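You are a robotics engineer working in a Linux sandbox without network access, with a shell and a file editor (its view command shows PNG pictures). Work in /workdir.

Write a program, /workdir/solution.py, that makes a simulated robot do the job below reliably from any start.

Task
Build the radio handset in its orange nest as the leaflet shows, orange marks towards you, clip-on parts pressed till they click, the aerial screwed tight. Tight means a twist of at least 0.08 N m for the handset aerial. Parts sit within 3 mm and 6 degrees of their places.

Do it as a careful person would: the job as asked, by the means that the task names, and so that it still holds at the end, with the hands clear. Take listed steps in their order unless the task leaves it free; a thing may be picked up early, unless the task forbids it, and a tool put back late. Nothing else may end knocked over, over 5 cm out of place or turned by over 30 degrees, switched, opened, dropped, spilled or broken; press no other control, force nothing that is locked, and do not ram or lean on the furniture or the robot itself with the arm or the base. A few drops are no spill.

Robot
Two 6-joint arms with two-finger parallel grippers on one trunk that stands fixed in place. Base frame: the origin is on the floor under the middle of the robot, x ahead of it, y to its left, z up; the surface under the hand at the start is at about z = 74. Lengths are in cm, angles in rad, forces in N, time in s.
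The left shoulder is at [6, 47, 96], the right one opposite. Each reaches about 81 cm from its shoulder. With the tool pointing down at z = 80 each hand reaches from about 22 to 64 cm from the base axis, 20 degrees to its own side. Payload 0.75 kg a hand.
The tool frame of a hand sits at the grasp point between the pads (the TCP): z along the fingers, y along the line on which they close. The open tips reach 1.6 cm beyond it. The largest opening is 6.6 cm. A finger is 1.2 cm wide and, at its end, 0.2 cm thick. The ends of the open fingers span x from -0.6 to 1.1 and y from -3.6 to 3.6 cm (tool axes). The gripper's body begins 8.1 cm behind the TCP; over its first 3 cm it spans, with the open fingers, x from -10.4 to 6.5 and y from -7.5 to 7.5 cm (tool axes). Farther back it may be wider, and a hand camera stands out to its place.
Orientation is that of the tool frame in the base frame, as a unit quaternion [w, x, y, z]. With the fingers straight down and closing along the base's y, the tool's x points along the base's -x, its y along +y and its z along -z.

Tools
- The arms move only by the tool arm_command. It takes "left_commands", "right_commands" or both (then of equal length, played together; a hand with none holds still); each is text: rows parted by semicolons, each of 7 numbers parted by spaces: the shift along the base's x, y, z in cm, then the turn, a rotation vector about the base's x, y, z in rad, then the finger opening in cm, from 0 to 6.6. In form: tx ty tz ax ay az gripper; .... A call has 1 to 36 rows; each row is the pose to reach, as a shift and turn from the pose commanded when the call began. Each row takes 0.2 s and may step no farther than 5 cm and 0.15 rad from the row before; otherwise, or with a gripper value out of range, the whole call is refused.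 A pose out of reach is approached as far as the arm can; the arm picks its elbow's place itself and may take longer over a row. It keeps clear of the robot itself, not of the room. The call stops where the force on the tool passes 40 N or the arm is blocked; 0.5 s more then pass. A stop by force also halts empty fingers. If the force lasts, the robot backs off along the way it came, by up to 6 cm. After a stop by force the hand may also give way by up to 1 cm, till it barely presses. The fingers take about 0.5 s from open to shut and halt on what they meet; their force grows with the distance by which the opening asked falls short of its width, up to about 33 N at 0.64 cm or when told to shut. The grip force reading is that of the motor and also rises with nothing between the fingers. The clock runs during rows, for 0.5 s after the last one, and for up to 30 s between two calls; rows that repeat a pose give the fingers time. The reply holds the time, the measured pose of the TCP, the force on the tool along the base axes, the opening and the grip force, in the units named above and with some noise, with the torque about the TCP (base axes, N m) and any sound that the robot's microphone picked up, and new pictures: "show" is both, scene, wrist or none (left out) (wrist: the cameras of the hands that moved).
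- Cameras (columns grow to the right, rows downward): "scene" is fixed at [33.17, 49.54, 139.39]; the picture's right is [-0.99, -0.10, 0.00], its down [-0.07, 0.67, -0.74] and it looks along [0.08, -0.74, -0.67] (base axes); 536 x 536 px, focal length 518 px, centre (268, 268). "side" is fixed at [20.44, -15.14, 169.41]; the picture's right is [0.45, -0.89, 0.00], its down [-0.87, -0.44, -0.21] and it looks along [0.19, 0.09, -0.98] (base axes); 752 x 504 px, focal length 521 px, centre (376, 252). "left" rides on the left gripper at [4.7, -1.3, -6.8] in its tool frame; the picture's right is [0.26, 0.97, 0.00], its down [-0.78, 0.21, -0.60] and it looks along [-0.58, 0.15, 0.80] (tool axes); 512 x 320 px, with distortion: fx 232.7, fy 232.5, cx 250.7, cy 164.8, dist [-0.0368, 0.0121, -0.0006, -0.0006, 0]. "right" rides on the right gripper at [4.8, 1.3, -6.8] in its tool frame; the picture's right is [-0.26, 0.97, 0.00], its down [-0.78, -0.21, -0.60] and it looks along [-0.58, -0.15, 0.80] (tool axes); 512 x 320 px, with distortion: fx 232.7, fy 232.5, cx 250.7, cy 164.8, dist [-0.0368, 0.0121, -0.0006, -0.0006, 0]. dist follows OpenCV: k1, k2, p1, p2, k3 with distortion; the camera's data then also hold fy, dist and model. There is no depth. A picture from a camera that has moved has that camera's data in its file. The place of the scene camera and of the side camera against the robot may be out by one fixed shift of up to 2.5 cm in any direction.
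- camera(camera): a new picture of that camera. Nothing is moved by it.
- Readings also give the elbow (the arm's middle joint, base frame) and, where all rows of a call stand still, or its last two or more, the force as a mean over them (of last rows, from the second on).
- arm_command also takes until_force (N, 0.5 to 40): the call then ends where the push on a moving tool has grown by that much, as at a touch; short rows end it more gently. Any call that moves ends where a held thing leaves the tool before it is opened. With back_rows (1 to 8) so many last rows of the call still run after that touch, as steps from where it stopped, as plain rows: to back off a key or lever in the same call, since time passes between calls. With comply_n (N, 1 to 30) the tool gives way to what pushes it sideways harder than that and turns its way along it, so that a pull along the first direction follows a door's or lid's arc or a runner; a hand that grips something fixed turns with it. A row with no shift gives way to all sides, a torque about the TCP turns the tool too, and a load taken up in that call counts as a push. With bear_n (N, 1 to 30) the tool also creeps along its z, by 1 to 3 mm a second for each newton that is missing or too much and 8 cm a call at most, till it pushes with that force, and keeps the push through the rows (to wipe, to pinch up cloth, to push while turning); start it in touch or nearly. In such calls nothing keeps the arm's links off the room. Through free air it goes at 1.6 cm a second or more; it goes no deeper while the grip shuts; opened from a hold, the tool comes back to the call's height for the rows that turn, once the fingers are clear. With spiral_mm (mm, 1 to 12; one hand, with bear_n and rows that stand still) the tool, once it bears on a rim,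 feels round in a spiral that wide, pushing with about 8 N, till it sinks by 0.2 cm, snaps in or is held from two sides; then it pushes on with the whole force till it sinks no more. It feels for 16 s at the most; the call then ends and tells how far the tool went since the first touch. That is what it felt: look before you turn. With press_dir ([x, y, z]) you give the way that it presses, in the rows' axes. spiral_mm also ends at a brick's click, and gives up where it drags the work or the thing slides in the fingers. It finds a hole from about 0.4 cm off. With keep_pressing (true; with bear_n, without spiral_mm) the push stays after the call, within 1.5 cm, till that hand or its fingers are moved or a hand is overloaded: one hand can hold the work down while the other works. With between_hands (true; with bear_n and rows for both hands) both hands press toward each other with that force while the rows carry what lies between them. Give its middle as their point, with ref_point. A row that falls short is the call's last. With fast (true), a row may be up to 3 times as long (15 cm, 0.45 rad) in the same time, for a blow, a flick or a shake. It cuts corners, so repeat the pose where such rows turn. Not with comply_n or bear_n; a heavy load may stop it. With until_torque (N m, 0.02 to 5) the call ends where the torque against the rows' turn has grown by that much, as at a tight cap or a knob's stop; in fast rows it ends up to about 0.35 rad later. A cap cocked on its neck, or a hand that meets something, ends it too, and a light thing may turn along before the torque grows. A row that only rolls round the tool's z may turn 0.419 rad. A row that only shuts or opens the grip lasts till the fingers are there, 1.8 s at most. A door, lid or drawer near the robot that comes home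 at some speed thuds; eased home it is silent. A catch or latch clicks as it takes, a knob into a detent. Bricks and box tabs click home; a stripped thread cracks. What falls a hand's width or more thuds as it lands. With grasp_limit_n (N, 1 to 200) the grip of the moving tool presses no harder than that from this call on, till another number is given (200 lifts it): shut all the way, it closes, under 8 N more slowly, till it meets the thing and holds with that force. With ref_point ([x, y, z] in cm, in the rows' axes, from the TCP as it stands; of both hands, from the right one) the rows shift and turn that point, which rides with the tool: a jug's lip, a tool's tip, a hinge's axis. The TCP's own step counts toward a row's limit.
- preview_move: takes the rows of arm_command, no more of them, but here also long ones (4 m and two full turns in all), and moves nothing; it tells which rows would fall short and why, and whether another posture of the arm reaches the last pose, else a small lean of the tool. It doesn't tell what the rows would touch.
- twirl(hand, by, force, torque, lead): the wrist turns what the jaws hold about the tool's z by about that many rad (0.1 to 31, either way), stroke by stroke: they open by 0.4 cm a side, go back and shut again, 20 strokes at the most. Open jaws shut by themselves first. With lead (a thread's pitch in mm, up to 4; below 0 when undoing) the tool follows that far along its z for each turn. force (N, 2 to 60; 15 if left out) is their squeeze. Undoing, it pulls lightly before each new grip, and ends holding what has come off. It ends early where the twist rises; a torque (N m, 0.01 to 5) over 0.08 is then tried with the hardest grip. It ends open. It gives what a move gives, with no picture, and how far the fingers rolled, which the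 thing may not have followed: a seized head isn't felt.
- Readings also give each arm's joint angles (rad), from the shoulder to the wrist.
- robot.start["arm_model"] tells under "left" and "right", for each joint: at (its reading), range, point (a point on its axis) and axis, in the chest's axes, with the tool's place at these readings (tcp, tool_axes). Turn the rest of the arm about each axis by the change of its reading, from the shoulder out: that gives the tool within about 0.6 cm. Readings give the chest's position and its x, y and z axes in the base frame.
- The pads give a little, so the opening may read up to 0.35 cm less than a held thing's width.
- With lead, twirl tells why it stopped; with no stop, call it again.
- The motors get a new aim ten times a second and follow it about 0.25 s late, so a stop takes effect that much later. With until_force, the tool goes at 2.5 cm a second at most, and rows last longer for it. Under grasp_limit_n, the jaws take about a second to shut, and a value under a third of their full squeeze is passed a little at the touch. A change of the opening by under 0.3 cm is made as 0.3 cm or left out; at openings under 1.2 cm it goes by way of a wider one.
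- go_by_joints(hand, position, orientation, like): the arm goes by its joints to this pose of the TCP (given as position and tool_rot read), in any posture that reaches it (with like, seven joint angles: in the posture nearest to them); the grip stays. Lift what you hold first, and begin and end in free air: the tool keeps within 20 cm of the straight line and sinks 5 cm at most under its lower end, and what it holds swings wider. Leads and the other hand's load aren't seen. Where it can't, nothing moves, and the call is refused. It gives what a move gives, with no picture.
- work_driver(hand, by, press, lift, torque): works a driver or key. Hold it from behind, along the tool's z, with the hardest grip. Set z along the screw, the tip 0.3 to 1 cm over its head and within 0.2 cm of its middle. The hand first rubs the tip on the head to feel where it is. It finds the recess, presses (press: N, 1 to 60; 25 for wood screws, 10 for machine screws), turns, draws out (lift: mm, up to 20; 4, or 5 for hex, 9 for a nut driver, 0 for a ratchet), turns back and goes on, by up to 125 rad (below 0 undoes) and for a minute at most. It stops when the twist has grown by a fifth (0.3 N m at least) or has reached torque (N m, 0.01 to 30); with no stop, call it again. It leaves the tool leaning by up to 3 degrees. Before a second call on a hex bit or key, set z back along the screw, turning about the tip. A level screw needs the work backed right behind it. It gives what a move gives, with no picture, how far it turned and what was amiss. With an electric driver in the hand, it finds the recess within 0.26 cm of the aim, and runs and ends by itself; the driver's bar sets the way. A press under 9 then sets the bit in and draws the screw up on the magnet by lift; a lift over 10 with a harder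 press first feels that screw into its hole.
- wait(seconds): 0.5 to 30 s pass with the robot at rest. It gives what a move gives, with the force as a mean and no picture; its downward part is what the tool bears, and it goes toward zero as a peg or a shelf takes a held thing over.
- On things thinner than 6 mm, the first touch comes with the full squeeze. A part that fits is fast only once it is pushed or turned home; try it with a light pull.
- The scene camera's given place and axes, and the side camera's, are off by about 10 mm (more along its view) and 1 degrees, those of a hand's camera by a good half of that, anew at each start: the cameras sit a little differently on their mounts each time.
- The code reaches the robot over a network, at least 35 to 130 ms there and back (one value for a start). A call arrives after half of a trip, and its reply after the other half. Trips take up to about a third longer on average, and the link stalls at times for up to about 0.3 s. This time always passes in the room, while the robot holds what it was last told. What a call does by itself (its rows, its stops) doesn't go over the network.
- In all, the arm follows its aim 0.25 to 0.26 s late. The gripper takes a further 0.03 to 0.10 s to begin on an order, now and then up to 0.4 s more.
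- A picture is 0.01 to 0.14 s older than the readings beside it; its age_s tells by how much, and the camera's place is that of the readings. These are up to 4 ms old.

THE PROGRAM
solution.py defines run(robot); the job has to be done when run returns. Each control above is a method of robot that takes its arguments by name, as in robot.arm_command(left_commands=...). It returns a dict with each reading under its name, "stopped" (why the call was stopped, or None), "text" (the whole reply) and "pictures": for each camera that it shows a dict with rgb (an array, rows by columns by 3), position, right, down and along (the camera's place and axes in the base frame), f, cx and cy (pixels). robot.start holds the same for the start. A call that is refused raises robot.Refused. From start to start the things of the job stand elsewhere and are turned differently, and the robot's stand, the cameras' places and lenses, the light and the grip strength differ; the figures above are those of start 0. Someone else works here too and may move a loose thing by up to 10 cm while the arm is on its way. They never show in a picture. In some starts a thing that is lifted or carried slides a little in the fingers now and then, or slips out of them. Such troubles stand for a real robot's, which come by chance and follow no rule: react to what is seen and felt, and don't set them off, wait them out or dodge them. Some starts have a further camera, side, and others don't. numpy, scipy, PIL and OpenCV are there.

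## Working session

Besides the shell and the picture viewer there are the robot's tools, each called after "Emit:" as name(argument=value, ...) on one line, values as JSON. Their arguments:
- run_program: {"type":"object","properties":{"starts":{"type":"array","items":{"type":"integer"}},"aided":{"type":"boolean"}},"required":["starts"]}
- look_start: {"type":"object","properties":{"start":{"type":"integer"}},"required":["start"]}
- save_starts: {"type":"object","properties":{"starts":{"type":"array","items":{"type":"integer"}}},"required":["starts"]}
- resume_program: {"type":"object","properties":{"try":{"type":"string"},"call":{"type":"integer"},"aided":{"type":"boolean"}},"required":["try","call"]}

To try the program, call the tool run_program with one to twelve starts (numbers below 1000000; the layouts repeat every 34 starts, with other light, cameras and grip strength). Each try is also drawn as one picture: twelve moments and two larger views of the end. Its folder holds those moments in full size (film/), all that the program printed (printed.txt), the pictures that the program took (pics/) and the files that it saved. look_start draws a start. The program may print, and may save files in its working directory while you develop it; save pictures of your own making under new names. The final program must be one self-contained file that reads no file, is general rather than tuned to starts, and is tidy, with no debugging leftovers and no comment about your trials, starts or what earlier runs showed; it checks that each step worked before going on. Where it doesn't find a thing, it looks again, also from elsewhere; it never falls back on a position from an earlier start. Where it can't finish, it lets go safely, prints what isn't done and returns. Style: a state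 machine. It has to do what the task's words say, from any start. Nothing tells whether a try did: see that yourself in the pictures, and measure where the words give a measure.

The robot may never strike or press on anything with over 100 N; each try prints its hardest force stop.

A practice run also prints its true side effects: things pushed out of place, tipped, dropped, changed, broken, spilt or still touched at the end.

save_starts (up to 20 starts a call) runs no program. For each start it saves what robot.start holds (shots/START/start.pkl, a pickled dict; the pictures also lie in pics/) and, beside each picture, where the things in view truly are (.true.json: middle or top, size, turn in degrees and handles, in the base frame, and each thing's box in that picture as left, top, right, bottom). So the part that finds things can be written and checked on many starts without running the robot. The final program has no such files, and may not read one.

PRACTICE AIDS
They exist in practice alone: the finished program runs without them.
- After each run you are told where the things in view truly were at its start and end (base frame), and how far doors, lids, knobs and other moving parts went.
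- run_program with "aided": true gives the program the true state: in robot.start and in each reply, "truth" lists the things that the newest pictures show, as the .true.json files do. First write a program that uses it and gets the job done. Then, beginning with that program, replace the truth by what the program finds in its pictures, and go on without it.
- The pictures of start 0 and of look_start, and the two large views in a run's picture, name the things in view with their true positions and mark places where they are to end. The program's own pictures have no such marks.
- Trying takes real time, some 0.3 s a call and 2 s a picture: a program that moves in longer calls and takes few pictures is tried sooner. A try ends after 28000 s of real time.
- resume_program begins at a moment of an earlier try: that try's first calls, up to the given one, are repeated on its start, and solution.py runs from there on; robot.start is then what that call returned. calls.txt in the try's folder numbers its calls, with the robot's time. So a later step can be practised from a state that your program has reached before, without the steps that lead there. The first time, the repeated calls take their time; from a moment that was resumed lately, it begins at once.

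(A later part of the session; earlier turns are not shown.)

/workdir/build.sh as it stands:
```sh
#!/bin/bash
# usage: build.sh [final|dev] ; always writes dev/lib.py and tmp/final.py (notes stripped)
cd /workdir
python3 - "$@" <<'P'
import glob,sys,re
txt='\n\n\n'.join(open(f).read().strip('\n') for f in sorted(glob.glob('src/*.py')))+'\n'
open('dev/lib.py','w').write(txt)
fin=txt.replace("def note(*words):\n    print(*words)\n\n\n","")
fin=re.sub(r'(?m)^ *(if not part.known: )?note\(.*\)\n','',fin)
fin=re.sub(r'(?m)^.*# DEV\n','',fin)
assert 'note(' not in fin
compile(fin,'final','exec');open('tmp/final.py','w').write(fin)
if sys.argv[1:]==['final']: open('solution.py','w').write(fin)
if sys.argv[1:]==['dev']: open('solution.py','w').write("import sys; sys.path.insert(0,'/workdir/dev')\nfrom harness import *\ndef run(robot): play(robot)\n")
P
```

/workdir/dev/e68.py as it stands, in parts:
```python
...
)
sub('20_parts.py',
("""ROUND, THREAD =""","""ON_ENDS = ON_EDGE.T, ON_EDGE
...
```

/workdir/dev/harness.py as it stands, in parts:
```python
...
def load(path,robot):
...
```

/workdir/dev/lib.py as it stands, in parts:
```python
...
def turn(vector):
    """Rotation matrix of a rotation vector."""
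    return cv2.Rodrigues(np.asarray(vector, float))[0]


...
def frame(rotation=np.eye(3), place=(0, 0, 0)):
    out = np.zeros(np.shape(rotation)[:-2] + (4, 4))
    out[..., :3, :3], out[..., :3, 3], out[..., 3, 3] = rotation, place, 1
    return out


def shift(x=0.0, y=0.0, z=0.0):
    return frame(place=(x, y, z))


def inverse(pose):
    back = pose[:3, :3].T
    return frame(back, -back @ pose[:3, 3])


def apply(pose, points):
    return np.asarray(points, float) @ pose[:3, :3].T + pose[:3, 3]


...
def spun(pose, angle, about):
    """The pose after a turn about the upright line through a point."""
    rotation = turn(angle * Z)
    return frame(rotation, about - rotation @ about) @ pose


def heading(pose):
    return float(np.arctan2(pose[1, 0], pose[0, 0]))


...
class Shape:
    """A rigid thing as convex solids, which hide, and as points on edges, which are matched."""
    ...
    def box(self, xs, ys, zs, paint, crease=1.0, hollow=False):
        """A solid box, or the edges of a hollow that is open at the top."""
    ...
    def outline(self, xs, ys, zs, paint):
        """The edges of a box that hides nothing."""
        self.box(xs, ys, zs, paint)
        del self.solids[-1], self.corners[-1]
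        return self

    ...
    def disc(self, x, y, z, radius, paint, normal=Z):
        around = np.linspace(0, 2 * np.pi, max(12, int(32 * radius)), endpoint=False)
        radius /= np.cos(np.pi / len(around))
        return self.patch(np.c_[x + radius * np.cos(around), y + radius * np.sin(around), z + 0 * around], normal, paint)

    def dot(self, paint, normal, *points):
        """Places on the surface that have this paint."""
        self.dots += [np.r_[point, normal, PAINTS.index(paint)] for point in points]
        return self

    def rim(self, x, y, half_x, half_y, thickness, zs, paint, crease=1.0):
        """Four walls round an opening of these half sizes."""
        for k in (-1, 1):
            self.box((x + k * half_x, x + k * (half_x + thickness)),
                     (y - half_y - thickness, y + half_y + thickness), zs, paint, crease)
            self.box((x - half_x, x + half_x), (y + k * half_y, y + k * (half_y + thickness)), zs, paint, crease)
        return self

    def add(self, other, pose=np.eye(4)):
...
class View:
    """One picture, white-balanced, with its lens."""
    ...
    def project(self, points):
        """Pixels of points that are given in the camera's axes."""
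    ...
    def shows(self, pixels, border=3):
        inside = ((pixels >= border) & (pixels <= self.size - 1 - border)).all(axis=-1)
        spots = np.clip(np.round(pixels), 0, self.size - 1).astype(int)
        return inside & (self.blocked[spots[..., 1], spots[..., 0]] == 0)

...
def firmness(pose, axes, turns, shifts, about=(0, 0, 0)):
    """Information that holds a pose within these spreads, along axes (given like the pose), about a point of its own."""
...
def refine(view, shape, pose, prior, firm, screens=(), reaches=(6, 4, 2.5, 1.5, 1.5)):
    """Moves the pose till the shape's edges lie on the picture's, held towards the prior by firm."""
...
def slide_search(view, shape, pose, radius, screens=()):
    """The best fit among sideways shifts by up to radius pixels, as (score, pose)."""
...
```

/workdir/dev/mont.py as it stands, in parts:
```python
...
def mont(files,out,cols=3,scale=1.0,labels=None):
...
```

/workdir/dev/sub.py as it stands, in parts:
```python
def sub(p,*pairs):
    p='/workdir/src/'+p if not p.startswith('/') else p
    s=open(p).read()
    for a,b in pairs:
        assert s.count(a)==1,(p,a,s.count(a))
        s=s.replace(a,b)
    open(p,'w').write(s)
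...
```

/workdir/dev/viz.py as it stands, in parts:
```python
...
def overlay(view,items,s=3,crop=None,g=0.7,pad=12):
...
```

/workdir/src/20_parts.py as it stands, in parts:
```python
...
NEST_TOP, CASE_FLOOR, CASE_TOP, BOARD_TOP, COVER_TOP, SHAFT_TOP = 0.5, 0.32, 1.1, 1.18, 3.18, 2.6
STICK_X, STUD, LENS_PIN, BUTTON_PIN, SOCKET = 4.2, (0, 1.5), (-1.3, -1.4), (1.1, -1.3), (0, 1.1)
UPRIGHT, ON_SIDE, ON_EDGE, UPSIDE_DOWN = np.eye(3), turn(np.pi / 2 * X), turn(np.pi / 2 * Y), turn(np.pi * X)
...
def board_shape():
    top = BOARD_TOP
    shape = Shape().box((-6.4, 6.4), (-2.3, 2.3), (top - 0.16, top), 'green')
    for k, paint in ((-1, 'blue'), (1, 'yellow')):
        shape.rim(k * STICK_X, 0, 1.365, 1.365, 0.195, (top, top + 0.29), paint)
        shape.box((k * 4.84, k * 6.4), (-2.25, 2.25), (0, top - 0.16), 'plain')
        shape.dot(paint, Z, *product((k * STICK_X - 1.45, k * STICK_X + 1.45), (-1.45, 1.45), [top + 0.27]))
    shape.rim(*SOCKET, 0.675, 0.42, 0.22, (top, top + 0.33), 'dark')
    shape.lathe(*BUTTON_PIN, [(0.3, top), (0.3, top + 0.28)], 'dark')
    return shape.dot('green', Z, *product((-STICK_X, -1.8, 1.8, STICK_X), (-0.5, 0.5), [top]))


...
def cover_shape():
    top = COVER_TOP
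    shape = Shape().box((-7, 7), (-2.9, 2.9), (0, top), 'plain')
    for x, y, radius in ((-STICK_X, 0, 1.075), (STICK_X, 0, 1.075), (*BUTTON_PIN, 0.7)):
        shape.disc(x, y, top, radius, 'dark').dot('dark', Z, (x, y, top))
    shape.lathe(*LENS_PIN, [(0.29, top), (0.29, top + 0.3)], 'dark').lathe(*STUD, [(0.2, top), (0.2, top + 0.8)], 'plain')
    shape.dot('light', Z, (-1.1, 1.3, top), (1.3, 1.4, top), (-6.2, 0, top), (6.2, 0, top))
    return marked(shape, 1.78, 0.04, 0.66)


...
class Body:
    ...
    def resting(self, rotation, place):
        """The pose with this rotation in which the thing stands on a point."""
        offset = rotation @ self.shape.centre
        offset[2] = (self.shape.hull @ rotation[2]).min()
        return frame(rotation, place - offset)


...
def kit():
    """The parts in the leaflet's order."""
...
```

View /workdir/tmp/a.png

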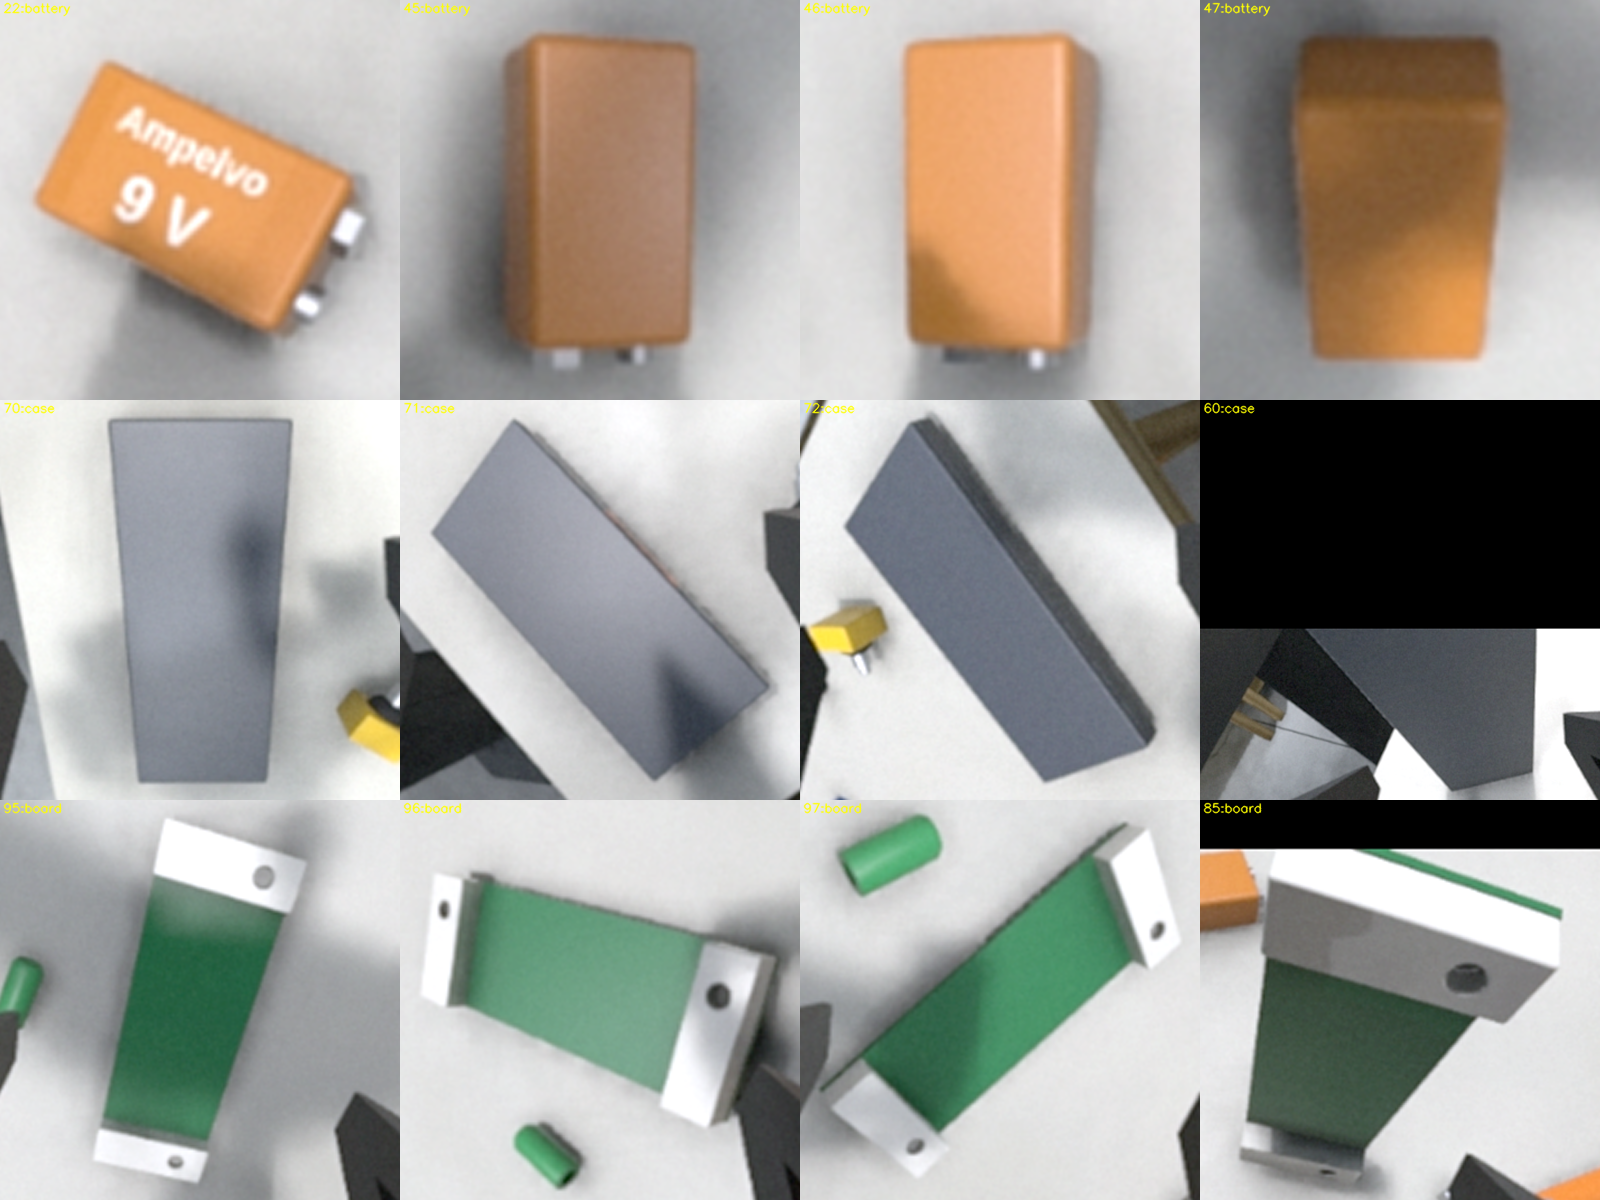

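```bash
cd /workdir/dev; cat rv.py | head -30; cat ck.py; cat > e69.py <<'E'
from sub import *
sub('20_parts.py',
("""        shape.box((k * 4.84, k * 6.4), (-2.25, 2.25), (0, top - 0.16), 'plain')
""","""        shape.box((k * 4.84, k * 6.4), (-2.25, 2.25), (0, top - 0.16), 'plain').disc(k * 5.62, 1.1, 0, 0.31, 'dark', -Z)
        shape.dot('dark', -Z, (k * 5.62, 1.1, 0)).dot('light', -Z, (k * 5.62, -1.1, 0)).dot('green', -Z, (k * 2, 0, top - 0.16))
"""),
("""    top = COVER_TOP
    shape = Shape().box((-7, 7), (-2.9, 2.9), (0, top), 'plain')
    for x, y, radius in ((-STICK_X, 0, 1.075), (STICK_X, 0, 1.075), (*BUTTON_PIN, 0.7)):
        shape.disc(x, y, top, radius, 'dark').dot('dark', Z, (x, y, top))
""","""    top, ceiling = COVER_TOP, COVER_TOP - 0.28
    shape = Shape().outline((-7, 7), (-2.9, 2.9), (0, top), 'plain').box((-7, 7), (-2.9, 2.9), (ceiling, top), None)
    shape.rim(0, 0, 6.72, 2.62, 0.28, (0, top), None)
    shape.add(Shape().box((-6.72, 6.72), (-2.62, 2.62), (-ceiling, 0), 'plain', hollow=True), frame(UPSIDE_DOWN))
    for x, y, radius in ((-STICK_X, 0, 1.075), (STICK_X, 0, 1.075), (*BUTTON_PIN, 0.7)):
        shape.disc(x, y, top, radius, 'dark').dot('dark', Z, (x, y, top)).disc(x, y, ceiling, radius, 'plain', -Z)
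"""))
E
python e69.py; cd ..; ./build.sh; cd dev; cat > cv1.py <<'E'
from show import *
import json
run='067_start1006';sh=cover_shape();rest=kit()[7].falls[0];cov=kit()[7]
st=pickle.load(open('/workdir/shots/20/start.pkl','rb'))
ims=[];labs=[];out={}
def lv(k):
    f=glob.glob(f'/workdir/runs/{run}/pics/{k:03d}_*.png')[0];j=json.load(open(f[:-4]+'.json'));j['rgb']=np.array(Image.open(f).convert('RGB'))
    v=View(j);d=(cv2.GaussianBlur(v.rgb.max(2),(0,0),1)<.3).astype('u1');d=cv2.morphologyEx(d,cv2.MORPH_OPEN,np.ones((17,17),'u1'));v.blocked=cv2.dilate(d,np.ones((9,9),'u1'));return v
for f in sorted(glob.glob(f'/workdir/runs/{run}/pics/*.png')):
    k=int(f.split('/')[-1][:3])
    if k<299 or k>360: continue
    v=lv(k);T=cov.resting(turn(-np.pi/2*Z)@rest,np.array([38.9,15.4,74]));P=inverse(v.told)@T
    c=apply(P,sh.centre)
    if c[2]<5 or not v.shows(v.project(c),30): continue
    best=None
    for T in (T,spun(T,np.pi,np.array([38.9,15.4,74]))):
      for z in(.94,1,1.06):
        P=inverse(v.told)@T;P=shift(*(c*(z-1)))@P;s,Q=slide_search(v,sh,P,40)
        m=refine(v,sh,Q,Q,firmness(Q,np.eye(3),.08,1.5),(),(10,7,5,3,2,1.5,1.5))
        if best is None or m.count>best[0].count: best=m,T
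    m,T=best;print(k,round(np.linalg.norm(c)),round(m.share,2),round(m.count),heading(T));out[k]=m.pose
    if len(ims)<12: ims.append(viz.overlay(v,[(sh,m.pose)],1.0));labs.append(str(k))
mont(ims,'/workdir/tmp/a.png',3,labels=labs);pickle.dump(out,open('/workdir/tmp/cv1.pkl','wb'))
E
OPENBLAS_NUM_THREADS=1 python cv1.py
```

```text
# rv.py RUN ck view... : replays views from a checkpoint
from ck import *
import glob,json
from PIL import Image
def hv(job,run,k):
    d=pickle.load(open(f'/workdir/runs/{run}/v{k:03d}.pkl','rb'));h=job.worker.hands[d['side']]
    J=[(f,json.load(open(f))['position']) for f in glob.glob(f'/workdir/runs/{run}/pics/*{d["side"]}.json')]
    g=min(J,key=lambda j:np.abs(np.subtract(j[1],d['meta']['position'])).sum())[0][:-4]+'png'
    h.arm.joints=d['joints'];h.arm.width=d['width']
    return h.view({'pictures':{h.side:{**d['meta'],'rgb':np.array(Image.open(g).convert('RGB'))}}})
def fix(job):
    job.scene.nest.fitted=True
    for b in job.scene.named.values(): b.clear_share=0.7 if b.name=='crystal' else .58
    return job
if __name__=='__main__':
    run=sys.argv[1];job=fix(ck(run,int(sys.argv[2])))
    for k in sys.argv[3:]:
        t=time.process_time();job.worker.see(hv(job,run,int(k)),job.part);print('cpu %.1f'%(time.process_time()-t))
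from harness import *
class FR:
    Refused=ValueError
    def __init__(s,run): s.start=pickle.load(open(f'/workdir/runs/{run}/start.pkl','rb'))
def ck(run,call):
    r=Tap(FR(run));r.truth={};return load(f'/workdir/runs/{run}/ck_{call}.pkl',r)[0]
lib.note=print
299 13 0.79 257 -1.5707963267948966
301 21 0.65 302 -1.5707963267948966
302 21 0.58 331 -1.5707963267948966
303 21 0.8 264 -1.5707963267948966
305 23 0.86 429 -1.5707963267948966
306 22 0.83 358 -1.5707963267948966
307 29 0.67 358 -1.5707963267948966
316 51 0.76 216 -1.5707963267948966
319 23 0.88 435 -1.5707963267948966
321 22 0.85 365 -1.5707963267948966
322 29 0.67 360 -1.5707963267948966
324 31 0.66 331 1.5707963267948966
335 62 0.63 323 -1.5707963267948966
337 23 0.88 437 -1.5707963267948966
339 25 0.67 355 1.5707963267948966
340 22 0.7 329 -1.5707963267948966
342 31 0.63 324 1.5707963267948966
355 23 0.87 463 -1.5707963267948966
356 25 0.67 363 1.5707963267948966
357 22 0.87 436 -1.5707963267948966
360 31 0.67 340 1.5707963267948966
```

View /workdir/tmp/a.png

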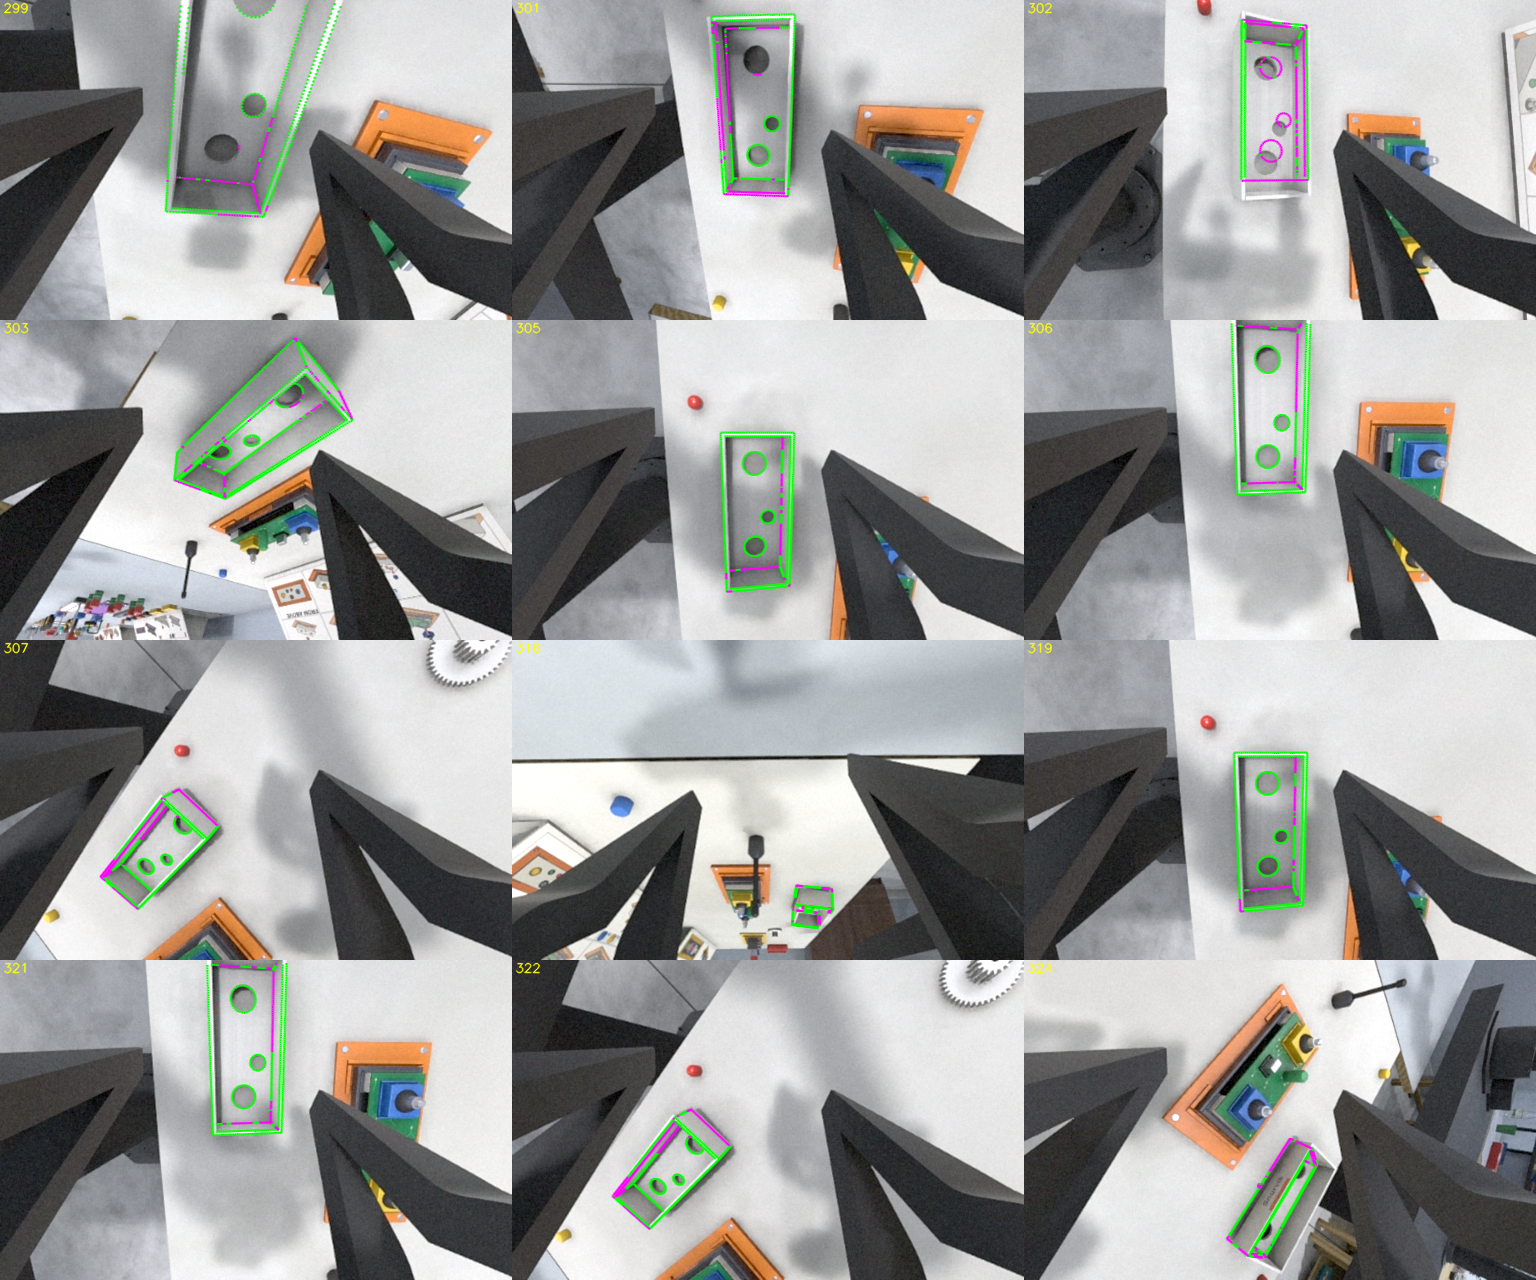

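```bash
cd /workdir && ls && wc -l src/*.py && cat src/65_find.py
```

```text
build.sh
dev
pics
runs
shots
solution.py
src
start0
tmp
    16 src/00_head.py
   231 src/10_geom.py
   252 src/20_parts.py
   256 src/30_vision.py
    69 src/35_hand.py
   156 src/40_arm.py
   101 src/45_belief.py
   223 src/50_plan.py
   201 src/55_motion.py
   166 src/60_scene.py
   182 src/65_find.py
   188 src/68_look.py
   385 src/70_work.py
    78 src/75_order.py
   228 src/80_build.py
  2732 total
# ---------------------------------------------------------------- finding things

# What gives a thing away from above: its paint, the height and half width of the spot, and the spot's place on it.
TELLS = {'nest': ('orange', NEST_TOP, 4.4, (0, 0, NEST_TOP)), 'cover': ('dark', COVER_TOP, 1.0, (STICK_X, 0, COVER_TOP)),
         'case': ('dark', 0.8, 3.2, (0, 0, 0.8)), 'board': ('green', 1.2, 2.8, (0, 0, BOARD_TOP)),
         'battery': ('orange', 1.2, 1.6, (-0.2, 0, 0.85)), 'blue stick': ('blue', 1.5, 1.0, (0, 0, 0.6)),
         'yellow stick': ('yellow', 1.5, 1.0, (0, 0, 0.6)), 'aerial': ('dark', 1.2, 1.0, (0, 0, 1.1)),
         'blue cap': ('blue', 0.8, 0.9, (0, 0, 0.7)), 'yellow cap': ('yellow', 0.8, 0.9, (0, 0, 0.7)),
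         'button': ('green', 0.7, 0.8, (0, 0, 1.2)), 'lens': ('red', 0.7, 0.6, (0, 0, 0.65)),
         'crystal': ('edgy', 0.6, 0.7, (0, 0, 0.7))}


def detail(seen):
    """How much a picture tells of points at these places in the camera's axes."""
    return np.minimum(25 / np.linalg.norm(seen, axis=-1), 1.6) ** 4


@dataclass
class Sighting:
    """A pose at which a thing may be, how much speaks for it (0 to 1), and how much less for any other."""
    pose: np.ndarray
    merit: float = 0.0
    lead: float = 0.0


class Finder:
    """Searches pictures for things, on a chart of the table."""

    CELL = 0.25
    CHART = np.stack(np.meshgrid(np.arange(16, 80, CELL), np.arange(-50, 48, CELL), [0.0]), -1)[:, :, 0]

    def __init__(self, scene):
        self.scene = scene

    def region(self, centre=(46, 0), radius=60):
        """The cells within a radius of a point, on the bench round the nest."""
        near = np.linalg.norm(self.CHART[..., :2] - centre[:2], axis=-1) < radius
        if self.scene.nest.known:
            x, y, _ = np.moveaxis(self.CHART - self.scene.nest.middle, -1, 0)
            near &= (x > -21) & (x < 24) & (y > -33) & (y < 35.5)
        return near

    def sharpness(self, view, height, obstacles, step=1):
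        """The chart's pixels in a view, and how sharply it shows each cell; nil where one of the obstacles is in the way."""
        seen = apply(inverse(view.pose), self.CHART[::step, ::step] + (self.scene.level + height) * Z)
        pixels, taken = view.project(seen), np.zeros_like(view.blocked)
        for other in obstacles:
            if apply(view.sees(other), other.shape.hull)[:, 2].min() > 0.5:
                cv2.fillConvexPoly(taken, silhouette(view, other.shape, view.sees(other)), 1)
        free = view.shows(pixels) & (seen[..., 2] > 2) & (view.sample(pixels, cv2.dilate(taken, np.ones((7, 7)))) == 0)
        return pixels, (free * detail(seen)).astype(np.float32)

    def seeds(self, views, body, region, most, base=0.0):
        """Places that have the body's paint and about its size in all views that show them, and how well each stands out."""
        paint, height, size, _ = TELLS[body.name]
        total = weight = 0
        for view in views:
            if paint == 'edgy':
                xx, _, yy = view.slopes[0]
                layer = np.minimum(np.sqrt(xx + yy) / 0.05, 1)[FARTHEST:-FARTHEST, FARTHEST:-FARTHEST] * view.paints[..., 0]
            else:
                layer = np.ascontiguousarray(view.paints[..., PAINTS.index(paint)])
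            obstacles = [other for other in self.scene.others(view, body) if not (other.fitted and base > 0.4)]
            pixels, sharp = self.sharpness(view, base + height, obstacles)
            total, weight = total + sharp * view.sample(pixels, layer), weight + sharp
        inner, outer = (cv2.GaussianBlur(total / (weight + 0.05), (0, 0), k * size / self.CELL) for k in (0.7, 1.6))
        response = inner - 1.3 * outer
        if paint == 'edgy':
            response = inner - 0.8 * cv2.dilate(inner, cv2.circle(np.zeros((19, 19), np.uint8), (9, 9), 9, 1))
        peaks = (response >= cv2.dilate(response, np.ones((int(2 * size / self.CELL) | 1,) * 2))) & region
        peaks &= response > max(0.05, 0.3 * response[peaks].max(initial=0))
        order = np.argsort(-response[peaks])[:most]
        return self.CHART[peaks][order] + (self.scene.level + base + height) * Z, response[peaks][order]

    def judge(self, view, body, pose, screens, place=0.25):
        """The best match of a thing that rests at about this pose in the camera's axes, and its merit by edges and paint."""
        cov = spreads(pose, view.pose[:3, :3].T, (0.025, 0.025, 0.1), (place, place, 0.2), body.shape.centre)
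        if not self.scene.nest.known:
            cov += self.scene.belief.hand_spread(view, pose)
        match = self.scene.fit_near(view, body, pose, cov, screens)
        paint = paint_agreement(view, body.shape, match.pose, screens)
        right_way = (lettering(view, match.pose) if body.name == 'battery'
                     else bore(view, body.shape, match.pose) if body.symmetry == ROUND and body.joint == 'clip' else 0.0)
        return match, match.share * (0.8 if paint is None else 0.2 + 0.8 * paint) * (1 + 0.3 * min(right_way, 0))

    def scan(self, view, body, seed, base=0.0):
        """The best matches of a body that rests in any of its ways with its tell at about the seed."""
        _, _, size, spot = TELLS[body.name]
        scale, floor = view.focal[0] / np.linalg.norm(seed - view.pose[:3, 3]), (self.scene.level + base) * Z
        back, tried = inverse(view.pose), []
        screens = self.scene.screens(view, body, back @ body.resting(np.eye(3), seed * [1, 1, 0] + floor))
        for rest in body.rests:
            radius = np.linalg.norm(((body.shape.hull - spot) @ rest.T)[:, :2], axis=1).max()
            turns = body.symmetry if abs(rest[2, 2]) > 0.9 else 1
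            count = 1 if turns == ROUND else max(3, int(np.ceil(max(16, 1.3 * radius * scale) / turns)))
            for k in range(count):
                pose = body.resting(turn(2 * np.pi * k / count / turns * Z) @ rest, floor)
                pose = shift(*(seed - apply(pose, spot))[:2]) @ pose
                score, pose = slide_search(view, body.shape, back @ pose, 0.9 * size * scale + 3, screens)
                tried.append((score + 0.3 * (paint_agreement(view, body.shape, pose, screens) or 0), pose))
        tried.sort(key=lambda entry: -entry[0])
        poses = [pose for score, pose in tried[:4] if score > tried[0][0] - 0.15]
        return sorted((self.judge(view, body, pose, screens) for pose in poses), key=lambda entry: -entry[1])

    def clearest(self, views, body, pose):
        """The views that show a body at this pose, the clearest first, each with its weight and what stands in front."""
        shown = []
        for view in views:
            seen = inverse(view.pose) @ pose
            corners = apply(seen, body.shape.hull)
            if corners[:, 2].min() > 2 and view.shows(view.project(corners)).any():
                screens = self.scene.screens(view, body, seen)
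                free = view.shows(view.project(corners))
                for screen, place in screens:
                    free &= ~screen.hides(inverse(place)[:3, 3], apply(inverse(place), corners))
                weight = free.mean() ** 2 * (25 / max(np.linalg.norm(corners.mean(axis=0)), 15)) ** 3
                shown += [(weight, view, screens)] if weight > 0.05 else []
        return sorted(shown, key=lambda entry: -entry[0])

    def weigh(self, views, body, pose):
        """What the clearest views make of a body at about this pose."""
        shown = self.clearest(views, body, pose)[:4]
        judged = [(weight, view, *self.judge(view, body, inverse(view.pose) @ pose, screens, 0.35)) for weight, view, screens in shown]
        if not judged:
            return Sighting(pose)
        _, view, match, _ = max(judged, key=lambda entry: entry[0] * entry[3] ** 4)
        merit = sum(entry[0] * entry[3] for entry in judged) / (sum(entry[0] for entry in judged) + 0.05)
        usual = abs(pose[2, 2] - body.rests[0][2, 2]) < 0.5
        return Sighting(view.pose @ match.pose, merit * (1.0 if usual else 0.9))

    def compare(self, views, body, poses):
        """The best of these poses and their half turns, with its lead over the others."""
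        distinct = []
        for pose in poses:
            turned = pose @ body.about_middle(UPSIDE_DOWN) if body.symmetry == ROUND else spun(pose, np.pi, apply(pose, body.shape.centre))
            for pose in (pose, turned):
                if len(distinct) < 6 and not any(body.alike(pose, other) for other in distinct):
                    distinct.append(pose)
        best, *others = sorted((self.weigh(views, body, pose) for pose in distinct), key=lambda sighting: -sighting.merit)
        best.lead = best.merit - max((other.merit for other in others if not body.alike(other.pose, best.pose)), default=0)
        return best

    def find(self, views, part, region, base=0.0):
        """The likeliest pose of a part that lies within the region, on a surface this high."""
        best = Sighting(np.eye(4))
        for seed, response in zip(*self.seeds(views, part, region, 5, base)):
            trust = min(response / 0.45, 1.1) if part.faint else 1.0
            if best.merit > 0.6 * trust:
                break
            upright = part.resting(np.eye(3), seed * [1, 1, 0] + (self.scene.level + base) * Z)
            found = [(merit, view.pose @ match.pose) for _, view, _ in self.clearest(views, part, upright)[:2]
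                     for match, merit in self.scan(view, part, seed, base)[:3] if merit > 0.25]
            if found:
                sighting = self.compare(views, part, [pose for _, pose in sorted(found, key=lambda entry: -entry[0])])
                sighting.merit *= trust
                best = max(best, sighting, key=lambda sighting: sighting.merit)
        return best

    def lack(self, views, region):
        """Points on the bare parts of the region, and by how much the views fall short of showing each sharply."""
        points, lack = self.CHART[::8, ::8] + (self.scene.level + 0.4) * Z, region[::8, ::8] * 1.0
        for view in views:
            lack -= np.minimum(self.sharpness(view, 0.4, self.scene.others(view, None), 8)[1], 0.8)
        for body in self.scene.named.values():
            if body.known:
                lack[body.shape.holds(apply(inverse(body.pose), points), grow=1.2)] = 0
        return points[lack > 0], lack[lack > 0]

    def find_nest(self, view):
        """Takes the nest from a view; tells whether it showed it."""
        nest, belief = self.scene.nest, self.scene.belief
        found = [entry for seed in self.seeds([view], nest, self.region(radius=32), 2)[0] for entry in self.scan(view, nest, seed)]
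        match, merit = max(found, key=lambda entry: entry[1] * entry[0].count, default=(None, 0))
        if merit < 0.55 or match.count < 110:
            return False
        pose = view.pose @ match.pose
        yaw = wrapped(2 * heading(pose) + np.pi) / 2 - np.pi / 2
        nest.local = frame(turn(yaw * Z), [*pose[:2, 3], TABLE])
        belief.reset(nest, np.diag(np.square([1e-4, 1e-4, 0.15, 3, 3, 0.5])))
        pose = match.pose @ frame(turn(np.pi * round(wrapped(yaw - heading(pose)) / np.pi) * Z))
        belief.absorb(view, nest, refine(view, nest.shape, pose, view.sees(nest), np.linalg.inv(belief.spread(view, nest))))
        return True
```

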